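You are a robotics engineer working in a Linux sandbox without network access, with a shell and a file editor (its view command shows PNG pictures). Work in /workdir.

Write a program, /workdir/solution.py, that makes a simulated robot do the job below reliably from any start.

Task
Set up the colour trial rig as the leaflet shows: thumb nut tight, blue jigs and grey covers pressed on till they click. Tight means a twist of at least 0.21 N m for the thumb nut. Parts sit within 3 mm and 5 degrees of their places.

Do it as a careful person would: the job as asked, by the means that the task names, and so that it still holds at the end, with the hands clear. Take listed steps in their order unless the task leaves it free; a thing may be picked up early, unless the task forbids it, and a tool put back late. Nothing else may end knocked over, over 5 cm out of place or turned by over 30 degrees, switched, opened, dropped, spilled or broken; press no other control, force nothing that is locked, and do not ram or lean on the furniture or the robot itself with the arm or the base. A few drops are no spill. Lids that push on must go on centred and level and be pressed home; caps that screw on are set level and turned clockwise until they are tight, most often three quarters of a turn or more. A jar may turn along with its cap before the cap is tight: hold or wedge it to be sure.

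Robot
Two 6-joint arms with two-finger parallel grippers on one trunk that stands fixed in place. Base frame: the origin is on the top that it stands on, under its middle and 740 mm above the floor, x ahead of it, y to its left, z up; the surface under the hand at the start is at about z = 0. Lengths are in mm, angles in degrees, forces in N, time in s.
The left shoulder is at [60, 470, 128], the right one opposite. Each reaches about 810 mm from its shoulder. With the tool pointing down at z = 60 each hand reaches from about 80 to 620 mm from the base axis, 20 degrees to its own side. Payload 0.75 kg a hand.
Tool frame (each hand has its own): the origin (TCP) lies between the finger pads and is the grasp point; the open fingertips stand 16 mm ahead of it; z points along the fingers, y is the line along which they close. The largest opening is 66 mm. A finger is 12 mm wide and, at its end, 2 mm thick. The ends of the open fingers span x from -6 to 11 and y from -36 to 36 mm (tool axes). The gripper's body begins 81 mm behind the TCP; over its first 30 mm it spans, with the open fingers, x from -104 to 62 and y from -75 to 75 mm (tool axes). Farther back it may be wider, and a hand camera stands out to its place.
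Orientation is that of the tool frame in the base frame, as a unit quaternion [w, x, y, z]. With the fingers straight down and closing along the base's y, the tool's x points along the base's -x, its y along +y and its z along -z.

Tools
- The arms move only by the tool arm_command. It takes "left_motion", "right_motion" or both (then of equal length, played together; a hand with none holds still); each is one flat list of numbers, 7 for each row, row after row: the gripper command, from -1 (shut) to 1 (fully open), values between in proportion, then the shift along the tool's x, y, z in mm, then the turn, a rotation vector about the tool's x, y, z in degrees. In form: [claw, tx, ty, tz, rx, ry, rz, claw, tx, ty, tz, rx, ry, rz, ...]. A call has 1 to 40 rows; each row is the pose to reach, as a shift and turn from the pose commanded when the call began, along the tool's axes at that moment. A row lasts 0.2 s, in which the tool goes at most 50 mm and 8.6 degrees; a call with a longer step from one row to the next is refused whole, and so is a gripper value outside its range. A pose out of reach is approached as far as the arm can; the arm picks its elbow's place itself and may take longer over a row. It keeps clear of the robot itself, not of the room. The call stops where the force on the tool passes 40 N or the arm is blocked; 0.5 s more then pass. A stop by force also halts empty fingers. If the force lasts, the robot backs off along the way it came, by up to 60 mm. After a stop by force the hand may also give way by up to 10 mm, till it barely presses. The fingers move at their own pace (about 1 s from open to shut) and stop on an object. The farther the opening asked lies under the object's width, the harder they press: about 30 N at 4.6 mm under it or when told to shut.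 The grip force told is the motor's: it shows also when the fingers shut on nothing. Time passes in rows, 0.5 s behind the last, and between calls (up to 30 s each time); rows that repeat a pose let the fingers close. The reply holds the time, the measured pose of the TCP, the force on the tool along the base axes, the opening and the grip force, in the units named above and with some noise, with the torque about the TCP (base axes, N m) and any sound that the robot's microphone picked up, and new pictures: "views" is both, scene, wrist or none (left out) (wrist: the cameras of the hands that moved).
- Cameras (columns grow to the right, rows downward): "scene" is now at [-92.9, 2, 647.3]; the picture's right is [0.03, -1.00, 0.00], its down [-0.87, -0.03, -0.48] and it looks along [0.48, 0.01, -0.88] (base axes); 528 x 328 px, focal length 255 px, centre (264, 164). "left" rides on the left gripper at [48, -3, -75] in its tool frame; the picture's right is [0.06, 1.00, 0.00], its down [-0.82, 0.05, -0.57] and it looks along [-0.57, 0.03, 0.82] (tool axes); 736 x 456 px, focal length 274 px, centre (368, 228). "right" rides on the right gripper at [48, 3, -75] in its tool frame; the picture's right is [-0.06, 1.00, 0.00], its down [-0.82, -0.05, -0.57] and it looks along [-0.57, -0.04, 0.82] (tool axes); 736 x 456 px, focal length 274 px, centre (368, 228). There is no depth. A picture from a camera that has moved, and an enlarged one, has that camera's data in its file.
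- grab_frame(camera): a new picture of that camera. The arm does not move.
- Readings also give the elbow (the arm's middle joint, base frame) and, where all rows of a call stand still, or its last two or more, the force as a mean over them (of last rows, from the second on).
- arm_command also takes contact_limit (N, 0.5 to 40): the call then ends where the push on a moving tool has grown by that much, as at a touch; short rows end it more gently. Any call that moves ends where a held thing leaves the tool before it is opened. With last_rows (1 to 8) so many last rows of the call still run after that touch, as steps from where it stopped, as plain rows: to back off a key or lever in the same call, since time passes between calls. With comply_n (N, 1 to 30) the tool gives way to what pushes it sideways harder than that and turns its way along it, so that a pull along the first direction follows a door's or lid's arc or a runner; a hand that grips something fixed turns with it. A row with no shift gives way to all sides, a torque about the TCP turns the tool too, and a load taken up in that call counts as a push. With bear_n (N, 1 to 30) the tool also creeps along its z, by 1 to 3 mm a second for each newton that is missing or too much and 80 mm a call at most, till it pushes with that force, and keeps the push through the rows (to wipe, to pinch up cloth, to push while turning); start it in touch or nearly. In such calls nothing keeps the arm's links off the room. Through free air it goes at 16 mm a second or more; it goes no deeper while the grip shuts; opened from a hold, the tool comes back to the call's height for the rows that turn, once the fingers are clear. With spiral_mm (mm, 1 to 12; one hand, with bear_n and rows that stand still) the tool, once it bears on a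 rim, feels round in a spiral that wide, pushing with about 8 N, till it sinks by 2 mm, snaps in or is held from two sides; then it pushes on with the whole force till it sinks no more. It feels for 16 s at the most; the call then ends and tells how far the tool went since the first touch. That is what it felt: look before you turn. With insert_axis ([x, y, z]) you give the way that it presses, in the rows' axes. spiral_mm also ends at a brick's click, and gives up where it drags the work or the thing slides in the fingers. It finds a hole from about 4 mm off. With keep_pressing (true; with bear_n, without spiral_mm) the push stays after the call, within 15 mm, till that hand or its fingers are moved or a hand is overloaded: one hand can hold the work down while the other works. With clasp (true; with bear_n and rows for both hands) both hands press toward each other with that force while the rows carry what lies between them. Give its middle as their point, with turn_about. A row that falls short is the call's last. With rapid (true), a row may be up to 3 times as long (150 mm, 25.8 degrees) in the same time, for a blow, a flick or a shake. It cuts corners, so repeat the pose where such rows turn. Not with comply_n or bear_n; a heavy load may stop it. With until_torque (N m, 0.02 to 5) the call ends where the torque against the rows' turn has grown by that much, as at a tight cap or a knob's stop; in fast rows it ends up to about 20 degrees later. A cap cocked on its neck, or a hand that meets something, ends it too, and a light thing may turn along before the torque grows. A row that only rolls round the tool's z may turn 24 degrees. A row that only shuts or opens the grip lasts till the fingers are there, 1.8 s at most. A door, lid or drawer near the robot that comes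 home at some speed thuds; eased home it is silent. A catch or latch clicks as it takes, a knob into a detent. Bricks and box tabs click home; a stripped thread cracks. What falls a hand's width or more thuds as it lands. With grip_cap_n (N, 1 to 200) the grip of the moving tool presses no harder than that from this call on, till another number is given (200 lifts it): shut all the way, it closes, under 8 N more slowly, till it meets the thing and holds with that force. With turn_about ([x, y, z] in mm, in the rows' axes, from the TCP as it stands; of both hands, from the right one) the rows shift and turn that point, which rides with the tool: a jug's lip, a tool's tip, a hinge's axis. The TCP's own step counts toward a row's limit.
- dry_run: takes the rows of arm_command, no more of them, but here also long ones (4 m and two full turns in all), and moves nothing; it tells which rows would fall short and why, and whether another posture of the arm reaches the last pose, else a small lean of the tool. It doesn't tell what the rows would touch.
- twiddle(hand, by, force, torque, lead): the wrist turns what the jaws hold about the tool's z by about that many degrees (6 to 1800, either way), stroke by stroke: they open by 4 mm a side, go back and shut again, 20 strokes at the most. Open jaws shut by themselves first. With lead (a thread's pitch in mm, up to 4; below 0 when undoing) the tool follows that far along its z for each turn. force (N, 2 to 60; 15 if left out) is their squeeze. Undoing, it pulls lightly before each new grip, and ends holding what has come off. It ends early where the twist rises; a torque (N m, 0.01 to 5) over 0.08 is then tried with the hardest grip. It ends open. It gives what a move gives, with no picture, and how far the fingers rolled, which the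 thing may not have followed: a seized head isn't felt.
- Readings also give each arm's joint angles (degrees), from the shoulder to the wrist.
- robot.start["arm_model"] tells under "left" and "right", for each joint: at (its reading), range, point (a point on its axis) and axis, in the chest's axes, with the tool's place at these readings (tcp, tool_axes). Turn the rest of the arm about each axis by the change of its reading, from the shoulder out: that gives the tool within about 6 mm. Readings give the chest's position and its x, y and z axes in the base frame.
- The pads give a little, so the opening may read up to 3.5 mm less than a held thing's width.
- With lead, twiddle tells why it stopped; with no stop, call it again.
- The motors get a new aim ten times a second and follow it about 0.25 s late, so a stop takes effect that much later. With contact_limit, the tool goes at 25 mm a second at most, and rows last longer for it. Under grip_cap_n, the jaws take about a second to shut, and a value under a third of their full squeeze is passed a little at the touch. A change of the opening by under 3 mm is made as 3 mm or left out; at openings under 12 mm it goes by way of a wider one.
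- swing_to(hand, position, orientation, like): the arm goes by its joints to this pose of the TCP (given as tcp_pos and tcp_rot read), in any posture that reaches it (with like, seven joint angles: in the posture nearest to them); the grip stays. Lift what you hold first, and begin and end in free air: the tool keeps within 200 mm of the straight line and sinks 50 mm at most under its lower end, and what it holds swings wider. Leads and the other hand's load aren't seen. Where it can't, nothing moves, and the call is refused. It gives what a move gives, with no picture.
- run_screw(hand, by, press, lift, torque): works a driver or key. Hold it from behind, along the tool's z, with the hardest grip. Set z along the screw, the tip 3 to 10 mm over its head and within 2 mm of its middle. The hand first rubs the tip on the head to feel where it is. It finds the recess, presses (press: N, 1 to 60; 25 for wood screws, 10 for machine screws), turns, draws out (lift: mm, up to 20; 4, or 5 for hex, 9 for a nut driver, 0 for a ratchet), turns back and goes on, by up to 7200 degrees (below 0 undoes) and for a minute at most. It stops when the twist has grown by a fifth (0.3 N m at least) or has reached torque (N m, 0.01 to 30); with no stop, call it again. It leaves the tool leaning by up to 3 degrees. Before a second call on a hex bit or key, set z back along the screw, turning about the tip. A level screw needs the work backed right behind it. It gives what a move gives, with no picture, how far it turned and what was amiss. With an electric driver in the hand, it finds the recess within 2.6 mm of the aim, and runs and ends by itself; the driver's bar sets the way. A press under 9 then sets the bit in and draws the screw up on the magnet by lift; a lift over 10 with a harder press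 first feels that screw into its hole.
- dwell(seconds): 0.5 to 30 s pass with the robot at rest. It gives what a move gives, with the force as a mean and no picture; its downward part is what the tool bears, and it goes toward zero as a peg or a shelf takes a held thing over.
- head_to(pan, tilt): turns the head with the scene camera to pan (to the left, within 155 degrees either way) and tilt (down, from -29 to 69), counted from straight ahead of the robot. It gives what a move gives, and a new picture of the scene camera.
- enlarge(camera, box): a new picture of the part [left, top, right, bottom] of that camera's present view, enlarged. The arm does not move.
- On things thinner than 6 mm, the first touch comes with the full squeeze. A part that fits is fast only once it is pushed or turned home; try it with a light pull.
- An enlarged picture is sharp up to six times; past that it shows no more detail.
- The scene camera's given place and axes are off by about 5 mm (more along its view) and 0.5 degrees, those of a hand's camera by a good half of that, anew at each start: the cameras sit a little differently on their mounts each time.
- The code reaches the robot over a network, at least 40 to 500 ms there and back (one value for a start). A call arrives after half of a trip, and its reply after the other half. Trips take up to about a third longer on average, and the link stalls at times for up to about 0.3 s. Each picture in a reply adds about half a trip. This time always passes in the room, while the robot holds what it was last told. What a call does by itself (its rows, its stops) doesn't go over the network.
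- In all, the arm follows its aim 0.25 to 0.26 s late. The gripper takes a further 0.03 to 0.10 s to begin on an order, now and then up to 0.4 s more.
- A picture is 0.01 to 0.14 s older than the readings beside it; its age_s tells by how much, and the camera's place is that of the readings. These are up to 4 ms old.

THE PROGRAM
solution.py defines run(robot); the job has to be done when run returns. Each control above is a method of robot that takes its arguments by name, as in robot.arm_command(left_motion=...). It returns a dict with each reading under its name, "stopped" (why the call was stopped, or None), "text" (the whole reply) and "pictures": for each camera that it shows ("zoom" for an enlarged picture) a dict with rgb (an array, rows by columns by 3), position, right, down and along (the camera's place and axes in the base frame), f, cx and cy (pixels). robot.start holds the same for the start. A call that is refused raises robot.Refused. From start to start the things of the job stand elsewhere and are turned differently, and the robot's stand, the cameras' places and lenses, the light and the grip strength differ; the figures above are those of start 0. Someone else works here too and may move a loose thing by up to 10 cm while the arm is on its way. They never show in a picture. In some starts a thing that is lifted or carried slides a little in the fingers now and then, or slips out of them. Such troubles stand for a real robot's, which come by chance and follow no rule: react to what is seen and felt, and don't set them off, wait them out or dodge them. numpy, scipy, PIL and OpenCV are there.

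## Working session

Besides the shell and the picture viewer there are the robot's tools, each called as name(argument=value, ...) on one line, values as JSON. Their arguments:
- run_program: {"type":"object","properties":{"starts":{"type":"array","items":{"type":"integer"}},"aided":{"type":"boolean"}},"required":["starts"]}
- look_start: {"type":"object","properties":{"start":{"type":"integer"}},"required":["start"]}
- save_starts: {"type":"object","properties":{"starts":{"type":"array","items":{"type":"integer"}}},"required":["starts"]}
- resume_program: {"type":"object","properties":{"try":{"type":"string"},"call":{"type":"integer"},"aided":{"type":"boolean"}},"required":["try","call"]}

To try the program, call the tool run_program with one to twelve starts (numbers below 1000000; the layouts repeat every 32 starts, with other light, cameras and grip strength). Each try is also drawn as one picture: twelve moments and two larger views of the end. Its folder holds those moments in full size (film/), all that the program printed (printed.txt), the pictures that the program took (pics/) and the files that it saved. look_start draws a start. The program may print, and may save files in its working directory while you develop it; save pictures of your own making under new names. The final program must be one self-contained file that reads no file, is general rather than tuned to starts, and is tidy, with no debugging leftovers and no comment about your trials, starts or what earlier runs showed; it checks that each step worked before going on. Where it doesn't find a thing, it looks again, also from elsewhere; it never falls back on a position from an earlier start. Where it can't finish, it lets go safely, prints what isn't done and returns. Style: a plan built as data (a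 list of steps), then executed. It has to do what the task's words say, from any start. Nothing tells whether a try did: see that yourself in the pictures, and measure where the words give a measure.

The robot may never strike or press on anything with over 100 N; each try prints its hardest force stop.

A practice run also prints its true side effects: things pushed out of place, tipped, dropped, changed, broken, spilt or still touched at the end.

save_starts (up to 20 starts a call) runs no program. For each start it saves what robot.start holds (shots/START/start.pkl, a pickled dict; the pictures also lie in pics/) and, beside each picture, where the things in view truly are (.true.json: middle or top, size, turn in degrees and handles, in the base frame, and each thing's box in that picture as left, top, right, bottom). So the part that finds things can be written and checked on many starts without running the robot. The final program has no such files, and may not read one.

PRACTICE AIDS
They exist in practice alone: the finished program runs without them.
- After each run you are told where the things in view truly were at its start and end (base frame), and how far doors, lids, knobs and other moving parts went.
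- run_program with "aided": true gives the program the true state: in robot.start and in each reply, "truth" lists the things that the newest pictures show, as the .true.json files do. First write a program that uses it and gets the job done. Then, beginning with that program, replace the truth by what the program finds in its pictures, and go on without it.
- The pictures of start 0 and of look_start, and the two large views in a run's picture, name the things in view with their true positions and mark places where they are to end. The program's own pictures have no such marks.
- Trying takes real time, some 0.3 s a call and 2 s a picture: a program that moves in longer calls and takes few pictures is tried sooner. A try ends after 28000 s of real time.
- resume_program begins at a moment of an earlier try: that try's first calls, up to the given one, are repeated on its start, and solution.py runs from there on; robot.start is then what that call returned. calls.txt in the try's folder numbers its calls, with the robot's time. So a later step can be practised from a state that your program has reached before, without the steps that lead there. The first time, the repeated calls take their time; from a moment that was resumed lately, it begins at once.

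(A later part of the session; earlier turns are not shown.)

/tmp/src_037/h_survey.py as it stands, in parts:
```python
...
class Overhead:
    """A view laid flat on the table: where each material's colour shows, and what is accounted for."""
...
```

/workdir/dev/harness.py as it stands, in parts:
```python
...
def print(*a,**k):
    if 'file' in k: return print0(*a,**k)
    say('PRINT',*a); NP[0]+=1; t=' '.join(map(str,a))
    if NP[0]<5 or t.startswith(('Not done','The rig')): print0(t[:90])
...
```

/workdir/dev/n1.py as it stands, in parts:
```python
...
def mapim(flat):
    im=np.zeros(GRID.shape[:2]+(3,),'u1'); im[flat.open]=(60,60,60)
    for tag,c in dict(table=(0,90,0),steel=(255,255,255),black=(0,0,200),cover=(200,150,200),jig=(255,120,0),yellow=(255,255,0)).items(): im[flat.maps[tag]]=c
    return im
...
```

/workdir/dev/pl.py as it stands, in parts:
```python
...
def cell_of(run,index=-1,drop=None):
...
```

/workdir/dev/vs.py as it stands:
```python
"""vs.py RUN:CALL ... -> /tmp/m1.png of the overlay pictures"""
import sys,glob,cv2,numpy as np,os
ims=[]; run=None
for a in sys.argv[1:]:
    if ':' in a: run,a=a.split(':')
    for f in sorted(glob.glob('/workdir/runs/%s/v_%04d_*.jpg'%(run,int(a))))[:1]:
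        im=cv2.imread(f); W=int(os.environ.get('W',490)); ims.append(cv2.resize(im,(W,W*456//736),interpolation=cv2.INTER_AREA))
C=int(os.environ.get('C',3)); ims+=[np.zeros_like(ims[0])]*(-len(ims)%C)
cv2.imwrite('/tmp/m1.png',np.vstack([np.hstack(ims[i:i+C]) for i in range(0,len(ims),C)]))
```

```bash
cd /workdir; grep -n "PRINT" runs/037_start{74,65,66}/trace.txt | cut -c1-200; awk -F'[][]' '$2>=560 && $2<=760' runs/037_start74/trace.txt | grep -v "stock\|drift" | sed -n '/STEP put_on far left cover/,$p' | cut -c1-170 | head -120
```

```text
runs/037_start74/trace.txt:804:[677] PRINT Could not press home the far left cover: the far left cover has not clicked.
runs/037_start74/trace.txt:863:[732] PRINT Could not straighten the far left cover: the right hand does not get to its place.
runs/037_start74/trace.txt:945:[801] PRINT Could not put on the far right cover: the right hand does not get to its place.
runs/037_start74/trace.txt:1255:[961] PRINT The rig is set up.
runs/037_start65/trace.txt:950:[791] PRINT Could not put on the far right cover: the primed cover was missed.
runs/037_start65/trace.txt:1240:[1026] PRINT The rig is set up.
runs/037_start66/trace.txt:38:[59] PRINT Could not put on the drive wheel: the drive wheel was missed.
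runs/037_start66/trace.txt:1052:[862] PRINT The rig is set up.
[594] STEP put_on far left cover cpu 72
[594] MOVE 2.4s primed cover [ 254. -373.   13.] right to (255.9 -265.0 4.7 | tilt 22.0 yaw -90.0) cost 7.8 grasp 9 open 40.58320137979413 40.58320137979413 [ 59.  -8. 13
[594] CARRY primed cover right grasp 9 (261.0 -387.4 12.7 | tilt 90.2 yaw -153.8) to (255.9 -265.0 4.7 | tilt 22.0 yaw -90.0)
[595]   r n=18 to [ 239.7 -339.    78.8] err [1.6 1.9 2.9] 0.5deg F [0. 0. 4.] Mz -0.13 w 40.6 
[597]   r n=3 to [ 242.8 -343.7   68.5] err [-0.2  0.6 -1. ] 0.2deg F [-0.  1.  3.] Mz -0.11 w 40.6 
[598]   r n=5 to [ 250.3 -359.1   39.1] err [ 0.9 -0.1  0.1] 0.2deg F [0. 1. 3.] Mz -0.13 w 40.6 
[599]   r n=5 to [ 253.3 -365.4   27. ] err [-1.3  0.1  0.1] 0.2deg F [0. 2. 4.] Mz -0.09 w 40.6 
[600]   r n=1 to [ 253.3 -365.4   27. ] err [ 0.8  0.5 -1. ] 0.4deg F [-3. -4.  1.] Mz 0.01 w 40.6 
[601]   r n=1 to [ 253.3 -365.4   27. ] err [ 0.4 -0.4  0.2] 0.3deg F [ 3.  4. -3.] Mz -0.05 w 40.6 
[602]   open 0.0 -> 33.9  33N moved [-0.2 -0.3  0.1]
[603]  grip 0.74 n=176 change [-0.   0.9  0.1 -0.4  0.6  0.2]
[604]   r n=4 to [ 253.6 -366.1   42.3] err [-1.1  0.2 -1.2] 0.5deg F [-0. -1. -6.] Mz 0.05 w 33.9 
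[605]   r n=25 to [ 260.6 -262.8  136.1] err [-0.8 -0.   0.6] 0.5deg F [1. 1. 2.] Mz 0.04 w 33.9 
[606]  grip 0.84 n=177 change [ 0.1  0.   0.6  0.1 -0.8 -0.2]
[607]   r n=12 to [ 260.6 -262.8   37.1] err [ 0.2  0.4 -0. ] 0.2deg F [-2. -1.  1.] Mz 0.02 w 33.9 
[608]   r n=4 to [ 260.6 -262.8   30.6] err [0.2 0.3 0.7] 0.3deg F [1. 1. 2.] Mz 0.10 w 33.9 
[609]   open 40.6 -> 40.9  0N moved [-0.4 -0.1 -0.3]
[610]   r n=14 to [ 343.5 -262.6  137.3] err [-0.   1.4 -0.8] 0.2deg F [-7. -4. -2.] Mz -0.04 w 40.9 
[611] MOVE 0.1s primed cover [ 253. -265.   16.] right final cost 3.1 grasp 4 open 39.2 39.2 [ 30. -17. 139.  23.  50. -73.] [ 49.  27.  54.  13.  84. -42.]
[612]   r n=12 to [ 253.4 -287.4   86.7] err [ 0.6 -0.8  3. ] 0.1deg F [2. 0. 3.] Mz 0.09 w 40.9 
[614]   r n=3 to [ 254.4 -282.8   75.6] err [ 0.9 -0.3 -0.5] 0.1deg F [ 0. -0.  3.] Mz 0.06 w 40.9 
[615]   r n=5 to [ 254.3 -271.2   43.7] err [-2.2  0.4  0.5] 0.1deg F [1. 0. 3.] Mz 0.09 w 40.9 
[616]   r n=1 to [ 254.3 -270.5   41.8] err [-0.6  0.  -0.6] 0.3deg F [-4. -3.  1.] Mz 0.07 w 40.9 
[617]   r n=5 to [ 254.3 -266.4   30.5] err [ 2.5 -0.9 -0.5] 0.4deg F [1. 1. 3.] Mz 0.07 w 40.9 
[618]   r n=1 to [ 254.3 -266.4   30.5] err [-0.1 -0.4 -0.5] 0.2deg F [ 5.  2. -4.] Mz -0.10 w 40.9 
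[619]   open 0.0 -> 23.5  33N moved [-1.4 -0.6  0.2]
[620]  grip 0.75 n=175 change [-0.7 -0.  -0.5  0.3 -0.1  0.1]
[621]   r n=4 to [ 252.9 -267.4   45.3] err [-0.8 -0.3 -0.9] 0.7deg F [-1. -0. -5.] Mz -0.09 w 23.5 
[622]   r n=17 to [384.2 -34.6 227.7] err [0.1 0.7 0.4] 0.4deg F [-7. -8. -5.] Mz -0.03 w 23.5 
[623]  grip 0.76 n=171 change [-0.5  0.1  1.4  0.1 -0.7  0.2]
[623]  sight far left jig 0.91 n=92  (385.0 -32.1 81.8 | tilt 0.3 yaw -89.1) moved [-0.   0.1 -0.2]
[624]   r n=3 to [384.9 -35.8 220.1] err [-0.6  0.  -1.5] 0.1deg F [2. 4. 4.] Mz 0.00 w 23.5 
[625]  grip 0.74 n=168 change [ 0.   0.1  0.1  0.6 -0.3 -0.2]
[625]  sight far left jig 0.77 n=76  (384.7 -32.8 81.8 | tilt 0.3 yaw -89.0) moved [-0.1 -0.6 -0.3]
[626]   r n=3 to [384.8 -36.5 220.3] err [-0.3  0.3  0.8] 0.2deg F [-6. -6. -4.] Mz -0.05 w 23.5 
[627]   r n=3 to [384.8 -36.5 216.3] err [-0.3 -0.5  1.7] 0.2deg F [ 8. 10.  4.] Mz 0.01 w 23.5 
[628]   r n=1 to [384.8 -36.5 216.3] err [-0.2  0.3 -0.7] 0.2deg F [3. 4. 4.] Mz 0.03 w 23.5 
[629]   r n=6 to [384.8 -36.5 205.3] err [-0.8 -0.7  1.1] 0.3deg F [6. 7. 1.] Mz 0.02 w 23.5 
[630]   r n=7 to [384.8 -36.5 184.3] err [-0.3 -0.8 -1.1] 0.4deg F [-2. -2. -2.] Mz -0.02 w 23.5 
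[631]   open 39.2 -> 39.5  0N moved [-0.2  0.  -0.2]
[632]   r n=8 to [384.3 -57.9 239.4] err [-0.  -0.8  0.8] 0.4deg F [ 1.  0. -4.] Mz -0.06 w 39.5 
[633]  sight far left cover 0.89 n=162  (383.9 -33.4 148.1 | tilt 1.2 yaw -88.5) moved [-1.  -0.6 -5.7]
[634]   r n=7 to [362.2 -71.1 262.9] err [ 0.7 -1.5 -1.1] 0.4deg F [7. 9. 5.] Mz 0.01 w 65.5 
[635]  sight far left cover 0.91 n=112  (385.1 -34.7 149.7 | tilt 0.8 yaw -88.6) moved [ 0.4 -1.5 -4.4]
[635] INSPECT far left cover h -4.8 yaw -88.6 []
[635] STEP press_home far left cover cpu 81
[636]   r n=7 to [384.3 -43.2 243.4] err [-0.6  2.8 -0.7] 0.2deg F [ -9. -10.  -6.] Mz -0.04 w 39.5 
[637]  sight far left cover 0.46 n=182 NONE (384.8 -35.6 153.6 | tilt 0.4 yaw -88.5) moved [-0.  -3.1 -0.3]
[638]   r n=3 to [385.1 -40.9 232.2] err [-0.7 -0.4  3.7] 0.5deg F [-0.  1. -2.] Mz -0.03 w 39.5 
[639]   r n=3 to [385.1 -40.9 232.2] err [ 1.  -0.1 -0.2] 0.3deg F [-5. -8. -4.] Mz -0.04 w 39.5 
[640]   r n=5 to [384.9 -35.  198.7] err [ 0.4 -0.3  0. ] 0.2deg F [10. 12.  4.] Mz 0.03 w 39.5 
[641]   r n=5 to [384.8 -32.6 184.9] err [-1.4  0.3 -1.9] 0.2deg F [-1. -1. -1.] Mz 0.01 w 39.5 
[642]   r n=1 to [384.8 -32.6 184.9] err [ 0.5  0.3 -0.7] 0.1deg F [ -8. -10.  -3.] Mz -0.01 w 39.5 
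[643]   open 0.0 -> 23.5  33N moved [ 0.7  0.1 -1. ]
[644]   r n=1 to [386.1 -32.2 183.2] err [-1.   0.  -0.3] 0.3deg F [-4. -4.  6.] Mz 0.01 w 23.5 (0, 0, -4)
[645]   r n=1 to [386.1 -32.2 183.2] err [-1.1  0.1 -0.3] 0.4deg F [-0.  2. 13.] Mz 0.03 w 23.5 (0, 0, -7)
[646]   r n=1 to [386.1 -32.2 183.2] err [-1.1 -0.1 -0.4] 0.5deg F [ 2.  5. 18.] Mz 0.02 w 23.5 (0, 0, -10)
[647]   r n=1 to [386.1 -32.2 183.2] err [-1.  -0.1 -0.4] 0.7deg F [ 2.  6. 23.] Mz -0.02 w 23.5 (0, 0, -13)
[648]   r n=1 to [386.1 -32.2 183.2] err [-1.3 -0.3 -0.4] 1.2deg F [-4. -3. 19.] Mz -0.01 w 23.5 (0, 0, -16)
[649]   r n=1 to [386.1 -32.2 183.2] err [-1.4 -0.7 -0.3] 1.6deg F [-6. -5. 20.] Mz -0.05 w 23.5 (0, 0, -19)
[650]   r n=1 to [386.1 -32.2 183.2] err [-1.5 -0.8 -0.4] 1.6deg F [-2.  0. 26.] Mz -0.02 w 23.5 (0, 0, -22)
[651]   r n=1 to [386.1 -32.2 183.2] err [-1.5 -1.  -0.7] 2.1deg F [-3.  0. 29.] Mz -0.03 w 23.5 (0, 0, -25)
[652]    !! arm_command stopped in row 3 (right hand): the force on the tool passed its limit at 40 N (the readings are from after the stop); the commanded pose is now th
[652]   r n=1 to [386.1 -32.2 183.2] err [-1.4 -1.2 -0.8] 2.4deg F [ 1.  6. 36.] Mz 0.03 w 23.5 (0, 0, -28)
[653]   r n=1 to [384.8 -33.4 182.4] err [ 0.  -0.1 -0. ] 0.1deg F [1. 1. 1.] Mz 0.04 w 23.5 
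[654]   open 39.2 -> 39.5  0N moved [-0.6 -0.5  0. ]
[655]   r n=7 to [384.3 -44.5 241.5] err [-0.8  0.3 -4.8] 0.1deg F [ -9. -10.  -7.] Mz 0.01 w 39.5 
[656]   r n=27 to [384.4 -47.6 242.6] err [ 0.8 -0.4  2.3] 0.2deg F [10. 13.  6.] Mz 0.03 w 39.5 
[657]  sight far left cover 0.56 n=161  (384.0 -35.4 153.1 | tilt 0.2 yaw -88.3) moved [-0.3 -2.7 -0.1]
[658]   r n=3 to [384.3 -48.  230.7] err [ 0.8 -0.5  0.5] 0.3deg F [11. 12.  6.] Mz 0.03 w 39.5 
[659]   r n=5 to [384.1 -42.1 197.2] err [-1.   0.6  3.1] 0.2deg F [5. 5. 1.] Mz -0.03 w 39.5 
[660]   r n=3 to [384.1 -41.7 195.3] err [-0.2  1.  -2.3] 0.3deg F [1. 2. 3.] Mz 0.01 w 39.5 
[661]   r n=4 to [384.1 -39.7 183.4] err [ 1.  -0.6  4.1] 0.3deg F [6. 6. 2.] Mz -0.03 w 39.5 
[662]   r n=3 to [384.1 -39.7 183.4] err [ 1.3 -0.5  3.2] 0.4deg F [5. 6. 2.] Mz 0.01 w 39.5 
[663]   r n=1 to [384.1 -39.7 183.4] err [-0.6  0.4 -4.8] 0.1deg F [10. 12.  3.] Mz 0.01 w 39.5 
[664]   r n=3 to [384.1 -39.7 183.4] err [-0.1  1.4 -0.6] 0.1deg F [-7. -8. -3.] Mz -0.01 w 39.5 
[665]   open 0.0 -> 23.5  33N moved [0.1 0.2 0.5]
[666]   r n=1 to [384.1 -38.1 183.3] err [ 0.  -0.5 -0.3] 0.2deg F [-1. -0.  6.] Mz 0.01 w 23.5 (0, 0, -4)
[667]   r n=1 to [384.1 -38.1 183.3] err [ 0.  -0.7 -0.3] 0.5deg F [ 7. 10. 16.] Mz -0.01 w 23.5 (0, 0, -7)
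[668]   r n=1 to [384.1 -38.1 183.3] err [-0.4 -1.  -0.1] 0.6deg F [ 6.  9. 18.] Mz -0.05 w 23.5 (0, 0, -10)
[669]   r n=1 to [384.1 -38.1 183.3] err [-0.5 -1.7 -0.2] 0.9deg F [ 1.  3. 18.] Mz -0.02 w 23.5 (0, 0, -13)
[670]   r n=1 to [384.1 -38.1 183.3] err [-0.8 -2.8 -0.1] 1.2deg F [-3. -1. 19.] Mz -0.03 w 23.5 (0, 0, -16)
[671]   r n=1 to [384.1 -38.1 183.3] err [-0.9 -2.8 -0.1] 1.4deg F [ 3.  7. 28.] Mz 0.01 w 23.5 (0, 0, -19)
[672]   r n=1 to [384.1 -38.1 183.3] err [-0.7 -2.4 -0.4] 1.9deg F [ 6. 10. 33.] Mz 0.01 w 23.5 (0, 0, -22)
[673]   r n=1 to [384.1 -38.1 183.3] err [-0.7 -2.7 -0.3] 2.0deg F [ 1.  4. 31.] Mz -0.04 w 23.5 (0, 0, -25)
[674]    !! arm_command stopped in row 3 (right hand): the force on the tool passed its limit at 40 N (the readings are from after the stop); the commanded pose is now th
[674]   r n=1 to [384.1 -38.1 183.3] err [-0.5 -2.7 -0.5] 2.3deg F [ 4. 10. 36.] Mz 0.01 w 23.5 (0, 0, -28)
[675]   r n=1 to [383.6 -40.8 182.8] err [ 0.2 -0.1  0.1] 0.0deg F [1. 1. 1.] Mz 0.01 w 23.5 
[676]   open 39.2 -> 39.5  0N moved [-0.7 -0.3  0. ]
[677]   r n=7 to [383.1 -51.8 242. ] err [-0.4  0.5 -4.1] 0.4deg F [-7. -7. -4.] Mz -0.02 w 39.5 
[677] TROUBLE the far left cover has not clicked @ [('press_home', 2304)]
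[677] PRINT Could not press home the far left cover: the far left cover has not clicked.
[679]   r n=1 to [382.8 -51.3 237.9] err [-0.3 -1.1  6.7] 0.3deg F [ -9. -10.  -7.] Mz -0.03 w 39.5 
[680]   r n=23 to [ 200. -520.  300.] err [1.  1.3 0.3] 0.5deg F [ 3. -0.  3.] Mz 0.03 w 39.5 
[693] STEP put_on far left cover cpu 91
[693] MOVE 0.2s primed cover [384. -33. 169.] right final cost 4.6 grasp 6 open 39.2 39.2 [ 43.  17.  71.  23.  72. -52.] [ 45.  21.  66.  22.  72. -50.]
[694]   r n=21 to [385.1 -66.9 235.5] err [-3.6 -1.4 -0.5] 0.4deg F [-5. -5. -3.] Mz 0.07 w 39.5 
[696]   r n=3 to [384.5 -64.  220. ] err [-0.   2.3 -0.1] 0.5deg F [0. 1. 3.] Mz 0.09 w 39.5 
[697]   r n=1 to [384.5 -64.  220. ] err [0.2 0.5 0. ] 0.2deg F [7. 8. 3.] Mz 0.09 w 39.5 
[698]   r n=5 to [384.4 -46.3 191. ] err [ 0.6 -1.3  1. ] 0.3deg F [2. 1. 4.] Mz 0.09 w 39.5 
[699]   r n=1 to [384.4 -45.2 189.3] err [-0.1 -1.2 -1.1] 0.3deg F [2. 1. 3.] Mz 0.10 w 39.5 
[700]   r n=5 to [384.3 -39.  179. ] err [ 0.5 -0.6 -1.4] 0.1deg F [-5. -6. -1.] Mz 0.09 w 39.5 
[701]   r n=1 to [384.3 -39.  179. ] err [ 0.4  0.6 -0.3] 0.3deg F [-6. -6. -2.] Mz -0.06 w 39.5 
[702]   open 0.0 -> 23.5  33N moved [0.1 0.2 0.2]
[703]  grip 0.63 n=177 change [ 0.2 -0.  -3.2  0.1  0.3  0.2]
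[704]   r n=6 to [384.7 -38.1 223.9] err [-0.4  0.1 -2. ] 0.4deg F [ 1. -0. -4.] Mz -0.07 w 23.5 
[705]   r n=3 to [384.4 -36.8 227.7] err [ 0.7  0.3 -0.4] 0.4deg F [-6. -7. -5.] Mz -0.05 w 23.5 
[706]  grip 0.59 n=174 change [ 0.2  0.  -0.4 -0.3 -0.1  0.1]
[706]  sight far left jig 0.97 n=115  (385.2 -32.5 81.2 | tilt 0.3 yaw -88.3) moved [ 0.1 -0.2 -0.4]
[707]   r n=4 to [384.8 -34.6 216.3] err [ 0.   0.1 -0.2] 0.3deg F [0. 0. 3.] Mz 0.06 w 23.5 
[708]  grip 0.60 n=175 change [ 0.  -0.  -0.1 -0.2  0.1  0.1]
[708]  sight far left jig 0.88 n=127  (385.1 -32.5 81.7 | tilt 0.4 yaw -88.2) moved [ 0.  -0.2 -0.4]
[709]   r n=1 to [384.7 -34.6 216.7] err [-0.4 -1.  -0.6] 0.2deg F [7. 6. 3.] Mz 0.08 w 23.5 
[710]   r n=1 to [384.7 -34.6 212.7] err [-0.8  0.2  0.7] 0.5deg F [2. 2. 4.] Mz 0.06 w 23.5 
[711]   r n=1 to [384.7 -34.6 212.7] err [ 0.3 -0.1 -0.6] 0.3deg F [-2. -2. -1.] Mz 0.06 w 23.5 
[712]   r n=6 to [384.7 -34.6 201.7] err [1.3 0.4 2.5] 0.4deg F [6. 6. 3.] Mz 0.06 w 23.5 
[713]   r n=7 to [384.7 -34.6 180.7] err [0.2 1.3 0.9] 0.2deg F [0. 1. 3.] Mz 0.07 w 23.5 
[714]   open 39.2 -> 39.5  0N moved [-0.1 -0.  -1.1]
[715]   r n=7 to [385.8 -63.5 232.3] err [0.  1.6 0.2] 0.3deg F [ 1.  1. -4.] Mz -0.08 w 39.5 
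[716]  sight far left cover 0.88 n=161  (384.8 -30.7 152.0 | tilt 1.1 yaw -88.1) moved [ 0.1  1.9 -1.9]
```

```bash
cd /workdir; awk -F'[][]' '$2>=716 && $2<=830' runs/037_start74/trace.txt | grep -v "stock\|drift" | cut -c1-150 | head -90; W=500 C=3 python3 dev/vs.py 037_start74:623 625 633 635 637 703 706 708 716
```

```text
[716]  sight far left cover 0.88 n=161  (384.8 -30.7 152.0 | tilt 1.1 yaw -88.1) moved [ 0.1  1.9 -1.9]
[716] INSPECT far left cover h 0.7 yaw -88.1 [([381.0, -38.0, 169.0], -88.0, 0)]
[716] STEP press_home far left cover cpu 96
[717]   r n=5 to [384.4 -43.2 243.4] err [ 0.2 -0.9 -0.2] 0.2deg F [ -8. -10.  -6.] Mz 0.02 w 39.5 
[718]  sight far left cover 0.88 n=173  (384.9 -32.9 153.2 | tilt 0.4 yaw -87.5) moved [-0.3  0.1 -0.4]
[719]   r n=3 to [385.3 -41.3 231.9] err [ 0.6  1.  -1.2] 0.3deg F [-6. -9. -5.] Mz -0.03 w 39.5 
[720]   r n=5 to [385.1 -35.4 198.4] err [ 1.  -0.6  2.4] 0.2deg F [11. 12.  5.] Mz -0.01 w 39.5 
[721]   r n=6 to [385.  -32.9 184.6] err [-0.4 -0.6 -1.1] 0.3deg F [5. 6. 4.] Mz 0.02 w 39.5 
[722]   r n=1 to [385.  -32.9 184.6] err [-0.   0.3  0. ] 0.2deg F [ -7. -10.  -5.] Mz 0.02 w 39.5 
[723]   open 0.0 -> 23.5  33N moved [-0.   0.1  0. ]
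[724]    !! arm_command None {'heard': 'snap'} 
[724]   r n=1 to [384.9 -32.5 184.7] err [-0.2 -0.5 -1.3] 0.4deg F [1. 2. 7.] Mz 0.00 w 23.5 (0, 0, -4)
[725]   r n=1 to [384.7 -33.  183.4] err [-0.1  0.2  0. ] 0.0deg F [2. 3. 1.] Mz 0.01 w 23.5 
[726]   open 39.2 -> 39.5  0N moved [0.1 0.2 0.2]
[727]   r n=7 to [384.8 -43.1 242.7] err [-1.9  0.9 -0.1] 0.2deg F [ -9. -10.  -7.] Mz -0.03 w 39.5 
[727] STEP turn_round far left cover cpu 97
[728]  sight far left cover 0.88 n=172  (384.6 -31.2 149.7 | tilt 1.9 yaw -87.6) moved [-0.7  0.9 -3.2]
[728] INSPECT far left cover h -1.7 yaw -87.5 [([380.0, -38.0, 168.0], -88.0, 0)]
[729]   r n=1 to [384.5 -43.2 242.4] err [-1.4  0.9  0.6] 0.0deg F [10. 14.  7.] Mz 0.03 w 39.5 
[730]  sight far left cover 0.85 n=173  (384.7 -33.0 152.2 | tilt 0.3 yaw -87.5) moved [-0.6 -0.3 -0.5]
[731]   r n=3 to [385.1 -41.3 231. ] err [-0.2 -0.7  6.2] 0.3deg F [7. 8. 4.] Mz -0.05 w 39.5 
[732]   r n=3 to [385.1 -41.3 231. ] err [ 0.2 -0.5  5.5] 0.4deg F [5. 7. 5.] Mz 0.02 w 39.5 
[732] TROUBLE the right hand does not get to its place @ [('turn_round', 2276), ('take_hold', 2255), ('close_in', 1879), ('settle', 818)]
[732] PRINT Could not straighten the far left cover: the right hand does not get to its place.
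[734]   r n=1 to [385.3 -41.8 236.4] err [ 0.8  1.1 -0.3] 0.4deg F [4. 6. 4.] Mz -0.03 w 39.5 
[735]   r n=24 to [ 200. -520.  300.] err [ 1.5 -1.3 -4.3] 0.6deg F [ 3. -1.  3.] Mz -0.03 w 39.5 
[748] STEP turn_round far left cover cpu 103
[749]   r n=22 to [362.2 -71.1 261.9] err [-1.5  0.2 -0.2] 0.2deg F [-4. -6. -3.] Mz -0.01 w 65.5 
[750]  sight far left cover 0.85 n=113  (385.2 -33.1 152.2 | tilt 0.5 yaw -87.8) moved [ 0.4  0.2 -0.9]
[750] INSPECT far left cover h -0.5 yaw -87.8 [([380.0, -38.0, 168.0], -88.0, 0)]
[750] STEP put_on near left cover cpu 103
[750] MOVE 2.6s primed cover [ 213. -557.   13.] right to (255.9 -265.0 4.7 | tilt 22.0 yaw -90.0) cost 8.2 grasp 9 open 40.58320137979413 40.58320137
[750] CARRY primed cover right grasp 9 (198.3 -552.8 12.6 | tilt 90.1 yaw 74.4) to (255.9 -265.0 4.7 | tilt 22.0 yaw -90.0)
[751]   r n=32 to [ 248.5 -569.3   78.7] err [ 3.8 -1.2 -0.2] 0.6deg F [ 1. -1.  4.] Mz 0.03 w 40.6 
[753]   r n=3 to [ 242.6 -567.6   68.4] err [ 1.1 -1.3 -0.5] 0.5deg F [ 5. -2.  0.] Mz -0.02 w 40.6 
[754]   r n=5 to [ 226.1 -562.9   39. ] err [-0.8  1.  -1.3] 0.1deg F [ 1. -1.  3.] Mz -0.05 w 40.6 
[755]   r n=5 to [ 219.4 -561.    26.9] err [1.  0.9 0.6] 0.3deg F [ 2. -0.  2.] Mz -0.08 w 40.6 
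[756]   r n=1 to [ 219.4 -561.    26.9] err [-0.1  0.3 -0.2] 0.1deg F [ 5. -2. -2.] Mz -0.04 w 40.6 
[757]   open 0.0 -> 33.9  33N moved [-0.1 -0.4  0.2]
[758]  grip 0.81 n=179 change [-0.3  0.8 -0.7 -0.2  0.2  0.6]
[759]   r n=4 to [ 219.1 -561.1   41.9] err [0.6 0.  0. ] 0.3deg F [-0. -0. -5.] Mz 0.04 w 33.9 
[760]   r n=34 to [ 260.6 -262.8  136.1] err [ 2.3  0.3 -0.7] 0.6deg F [-5. -3. -1.] Mz -0.10 w 33.9 
[761]  grip 0.81 n=177 change [ 0.   0.1  0.6  0.2 -0.8 -0.5]
[762]   r n=12 to [ 260.6 -262.8   36.7] err [-0.8  1.3  1.4] 0.3deg F [1. 1. 2.] Mz 0.03 w 33.9 
[763]   r n=5 to [ 260.6 -262.8   30.2] err [ 0.1  0.  -0.1] 0.5deg F [1. 1. 4.] Mz 0.05 w 33.9 
[764]   open 40.6 -> 40.9  0N moved [-0.6 -0.5 -0.9]
[765]   r n=14 to [ 343.1 -263.3  135.6] err [ 0.5 -0.2 -2.3] 0.1deg F [-5. -3. -0.] Mz -0.04 w 40.9 
[766] MOVE 0.1s primed cover [ 256. -266.   16.] right final cost 1.4 grasp 2 open 39.2 39.2 [ 39. -13. 133.   9.  54. -55.] [ 59.  22.  61.   5.  89.
[767]   r n=15 to [ 256.3 -275.9   89.1] err [-0.4 -1.   2.7] 0.2deg F [1. 0. 3.] Mz 0.02 w 40.9 
[769]   r n=3 to [ 257.1 -273.3   77.2] err [-0.3 -0.3 -0.7] 0.2deg F [2. 0. 4.] Mz 0.08 w 40.9 
[770]   r n=5 to [ 257.2 -267.4   43.7] err [-0.8  0.3 -0.3] 0.4deg F [0. 1. 4.] Mz 0.04 w 40.9 
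[771]   r n=5 to [ 257.3 -265.    30. ] err [-0.8  0.5  0.7] 0.6deg F [0. 2. 3.] Mz 0.05 w 40.9 
[772]   open 0.0 -> 23.5  33N moved [-0.2 -0.5 -1.3]
[773]  grip 0.80 n=155 change [-0.5 -0.1 -0.8  0.3 -0.8  0.2]
[774]   r n=4 to [ 256.3 -265.    44.3] err [-0.9 -1.6 -2.2] 0.4deg F [-1. -1. -5.] Mz -0.06 w 23.5 
[775]   r n=17 to [299.4 -32.9 227.1] err [ 2.  -1.3  1.6] 0.6deg F [-4. -8. -5.] Mz 0.00 w 23.5 
[776]  grip 0.78 n=153 change [-0.3 -0.1  0.9 -0.2 -0.   0.3]
[776]  sight near left jig 0.70 n=46  (299.7 -32.3 82.5 | tilt 0.3 yaw -89.9) moved [-0.   0.4 -0.1]
[777]   r n=3 to [299.4 -33.3 219.9] err [-0.1 -0.7 -0.3] 0.1deg F [2. 2. 3.] Mz -0.02 w 23.5 
[778]  grip 0.76 n=153 change [ 0.  -0.   0.1 -0.2 -0.1 -0. ]
[778]  sight near left jig 0.81 n=40  (299.9 -32.1 82.8 | tilt 0.3 yaw -90.0) moved [-0.1  0.6 -0. ]
[779]   r n=1 to [299.7 -33.1 220.2] err [ 0.3 -0.  -0.2] 0.2deg F [-6. -8. -6.] Mz 0.01 w 23.5 
[780]   r n=3 to [299.7 -33.1 216.2] err [ 0.  -0.2 -0.5] 0.2deg F [ 6. 11.  4.] Mz 0.00 w 23.5 
[781]   r n=6 to [299.7 -33.1 205.2] err [0.4 0.2 2.3] 0.2deg F [ 6. 10.  4.] Mz 0.00 w 23.5 
[782]   r n=7 to [299.7 -33.1 184.2] err [ 0.4  0.6 -0.3] 0.1deg F [ 6. 10.  2.] Mz 0.02 w 23.5 
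[783]   open 39.2 -> 39.5  0N moved [-1.1  0.7  0.1]
[784]   r n=8 to [298.5 -42.4 243.1] err [ 0.5 -0.   1.6] 0.3deg F [-3. -6. -6.] Mz 0.04 w 39.5 
[785]  sight near left cover 0.91 n=169  (300.0 -31.4 151.4 | tilt 1.5 yaw -89.8) moved [ 0.3  1.7 -3.2]
[785] INSPECT near left cover h 0.6 yaw -89.7 [([296.0, -37.0, 169.0], -90.0, 0)]
[785] STEP press_home near left cover cpu 113
[786]   r n=4 to [299.2 -31.1 243.4] err [-0.7 -0.1 -1. ] 0.1deg F [-4. -7. -4.] Mz 0.05 w 39.5 
[787]  sight near left cover 0.88 n=171  (300.1 -32.6 153.8 | tilt 0.3 yaw -89.9) moved [ 0.6  0.5 -0.7]
[788]   r n=3 to [299.9 -30.6 232.8] err [-0.7  0.4  2.2] 0.3deg F [ 7. 14.  6.] Mz -0.03 w 39.5 
[789]   r n=6 to [299.9 -30.6 198.8] err [-0.4  0.7  3.8] 0.4deg F [ 6. 11.  4.] Mz 0.00 w 39.5 
[790]   r n=3 to [299.9 -30.6 196.8] err [-0.  -0.7  0.8] 0.3deg F [ 6. 10.  4.] Mz 0.05 w 39.5 
[791]   r n=5 to [299.9 -30.6 184.8] err [ 0.1 -0.4  0.3] 0.1deg F [ 6. 12.  3.] Mz -0.05 w 39.5 
[792]   open 0.0 -> 23.5  33N moved [-0.  -0.2 -1.1]
[793]    !! arm_command None {'heard': 'snap'} 
[793]   r n=1 to [300.  -31.2 184. ] err [-0.  -0.3 -1. ] 0.0deg F [ 2.  4. 12.] Mz 0.02 w 23.5 (0, 0, -4)
[794]   r n=1 to [300.  -31.5 183. ] err [-0.2  0.3  0.1] 0.1deg F [-3. -7.  0.] Mz 0.00 w 23.5 
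[795]   open 39.2 -> 39.5  0N moved [-0.2  0.3  0.3]
[796]   r n=8 to [299.4 -31.1 243.5] err [ 1.3  1.8 -2.3] 0.4deg F [ -6. -11.  -7.] Mz 0.01 w 39.5 
[796] STEP turn_round near left cover cpu 113
[797]  sight near left cover 0.96 n=170  (300.0 -31.2 150.5 | tilt 2.2 yaw -89.9) moved [ 0.2  1.4 -3.7]
[797] INSPECT near left cover h -0.9 yaw -89.8 [([296.0, -37.0, 168.0], -90.0, 0)]
[797] STEP put_on far right cover cpu 113
[797] MOVE 1.6s primed cover [ 446. -535.   13.] right to (335.1 -282.1 4.7 | tilt 22.0 yaw -60.0) cost 8.2 grasp 8 open 40.58320137979413 40.58320137
[797] CARRY primed cover right grasp 8 (441.1 -520.0 12.7 | tilt 90.0 yaw 20.2) to (335.1 -282.1 4.7 | tilt 22.0 yaw -60.0)
[798]   r n=22 to [ 476.8 -610.8  156.9] err [-1.1  1.2  7.1] 1.2deg F [ 1.  0. -0.] Mz -0.01 w 39.5 
[800]    !! arm_command None {'the right wrist leant on something, up to 26 N': ''} 
```

View /tmp/m1.png

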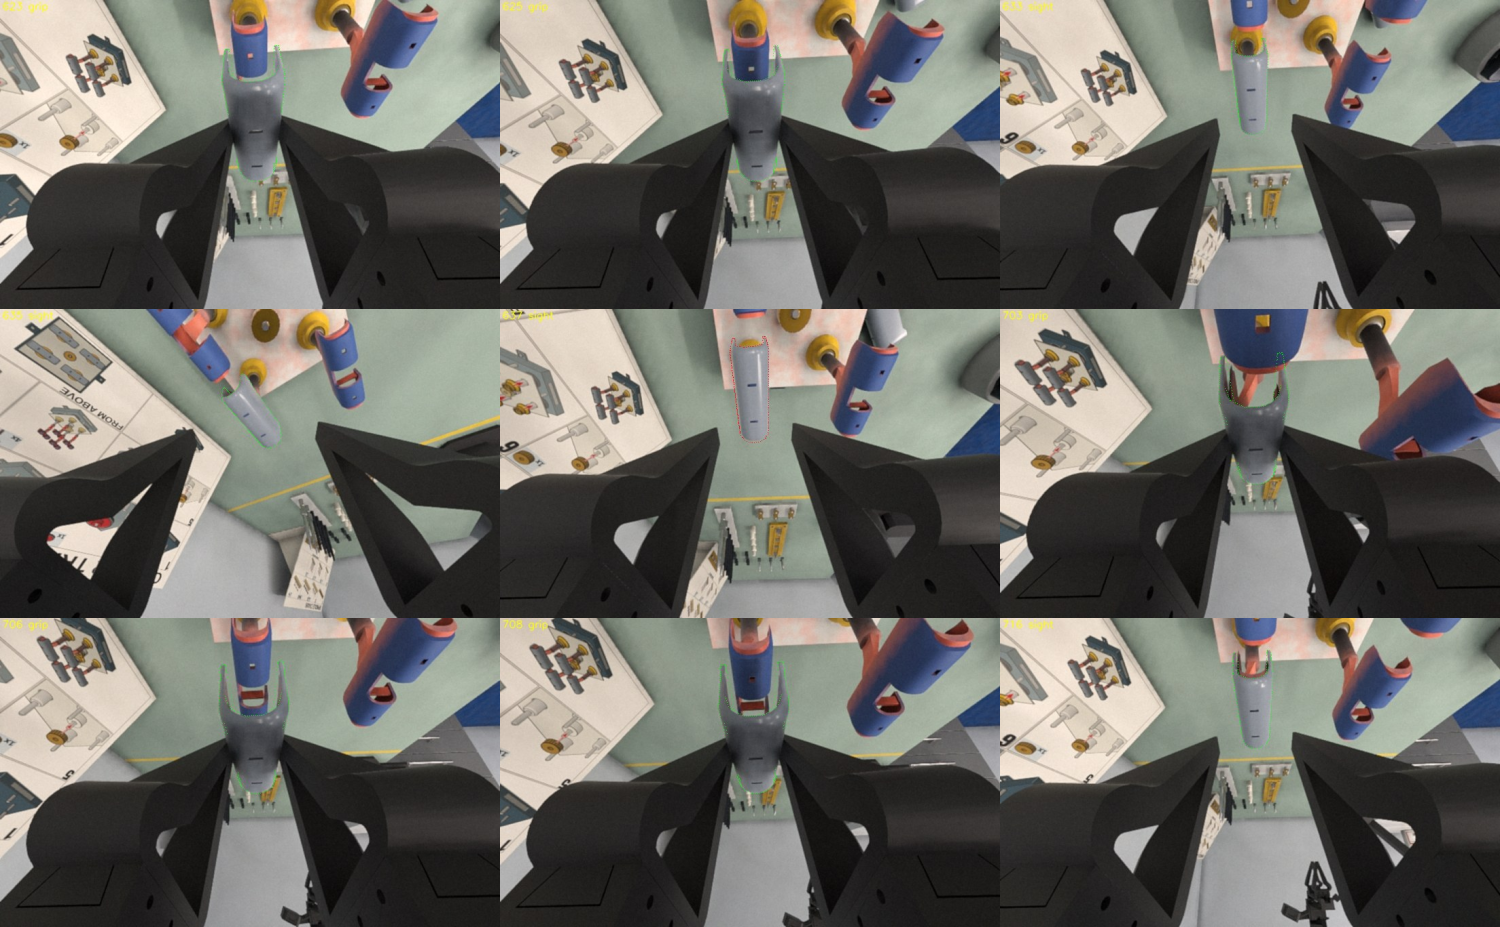

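```bash
cd /workdir; grep -l "leant" runs/03*/trace.txt; awk -F'[][]' '$2>=797 && $2<=830' runs/037_start74/trace.txt | grep -v "drift" | cut -c1-250 | head -24; cat > /tmp/q11.py <<'E'
import sys; sys.path.insert(0,'/workdir/dev')
from pl import *
c=cell_of('037_start74',748); flat=Overhead(c.v,[t for t in c.things]); 
im=mapim(flat); im[flat.odd]=(255,0,0); im=im[::-1,::-1]
rgb=cv2.resize(c.v.rgb,None,fx=0.4,fy=0.4,interpolation=cv2.INTER_AREA)
W=max(im.shape[1],rgb.shape[1]); pad=lambda a:np.pad(a,((0,0),(0,W-a.shape[1]),(0,0)))
cv2.imwrite('/tmp/m1.png',np.vstack([pad(rgb),pad(im)])[...,::-1]); print(flat.edge)
E
python3 /tmp/q11.py
```

```text
runs/036_start42/trace.txt
runs/037_start74/trace.txt
[797]  sight near left cover 0.96 n=170  (300.0 -31.2 150.5 | tilt 2.2 yaw -89.9) moved [ 0.2  1.4 -3.7]
[797] INSPECT near left cover h -0.9 yaw -89.8 [([296.0, -37.0, 168.0], -90.0, 0)]
[797] STEP put_on far right cover cpu 113
[797] MOVE 1.6s primed cover [ 446. -535.   13.] right to (335.1 -282.1 4.7 | tilt 22.0 yaw -60.0) cost 8.2 grasp 8 open 40.58320137979413 40.58320137979413 [-28.  32.  62.  21. 108. -45.] [33. 30. 91.  2. 97. 92.]
[797] CARRY primed cover right grasp 8 (441.1 -520.0 12.7 | tilt 90.0 yaw 20.2) to (335.1 -282.1 4.7 | tilt 22.0 yaw -60.0)
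[798]   r n=22 to [ 476.8 -610.8  156.9] err [-1.1  1.2  7.1] 1.2deg F [ 1.  0. -0.] Mz -0.01 w 39.5 
[799]  stock 1.5s cover 0.78 [ 447 -535   13] t90 d0.4
[800]    !! arm_command None {'the right wrist leant on something, up to 26 N': ''} 
[800]   r n=3 to [ 474.4 -605.5  146.4] err [ 3.9 -2.4 12.9] 2.1deg F [ 8. -4. 12.] Mz 0.06 w 39.5 
[801]    !! arm_command None {'the right wrist leant on something, up to 33 N': '', 'hardest press of base, trunk or arm so far': '33 N'} 
[801]   r n=3 to [ 474.4 -605.5  146.4] err [ 3.2  1.5 12.8] 2.4deg F [11. -6. 15.] Mz 0.04 w 39.5 
[801] TROUBLE the right hand does not get to its place @ [('carry_out', 1954), ('grip', 1889), ('close_in', 1879), ('settle', 818)]
[801] PRINT Could not put on the far right cover: the right hand does not get to its place.
[802]    !! dwell None {'the right wrist leant on something, up to 33 N': '', 'hardest press of base, trunk or arm so far': '33 N'} 
[803]    !! arm_command None {'the right wrist leant on something, up to 32 N': '', 'hardest press of base, trunk or arm so far': '33 N'} 
[803]   r n=4 to [ 478.8 -608.3  168. ] err [-3.  -0.5 -7.4] 1.5deg F [-2.  0.  4.] Mz 0.05 w 39.5 
[804]    !! arm_command None {'the right wrist leant on something, up to 17 N': '', 'hardest press of base, trunk or arm so far': '33 N'} 
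[804]   r n=14 to [ 200. -520.  300.] err [ 1.3 -3.4 -3.2] 3.5deg F [ 3. -2.  3.] Mz 0.04 w 39.5 
[805]    !! head_to None {'hardest press of base, trunk or arm so far': '33 N'} 
[817]  stock 4.4s cover 0.96 [ 447 -535   13] t90 d0.0; cover 0.90 [216 -55  13] t90 d0.1
[817] STEP put_on far right cover cpu 122
[817] MOVE 2.0s primed cover [ 447. -535.   13.] right to (335.1 -282.1 4.7 | tilt 22.0 yaw -60.0) cost 11.3 grasp 8 open 40.58320137979413 40.58320137979413 [-24.  29.  83.  21.  90. -48.] [33. 30. 91.  2. 97. 92.]
[817] CARRY primed cover right grasp 8 (441.6 -519.9 12.6 | tilt 90.0 yaw 19.6) to (335.1 -282.1 4.7 | tilt 22.0 yaw -60.0)
[818]    !! arm_command None {'hardest press of base, trunk or arm so far': '33 N'} 
758.8301201404302
```

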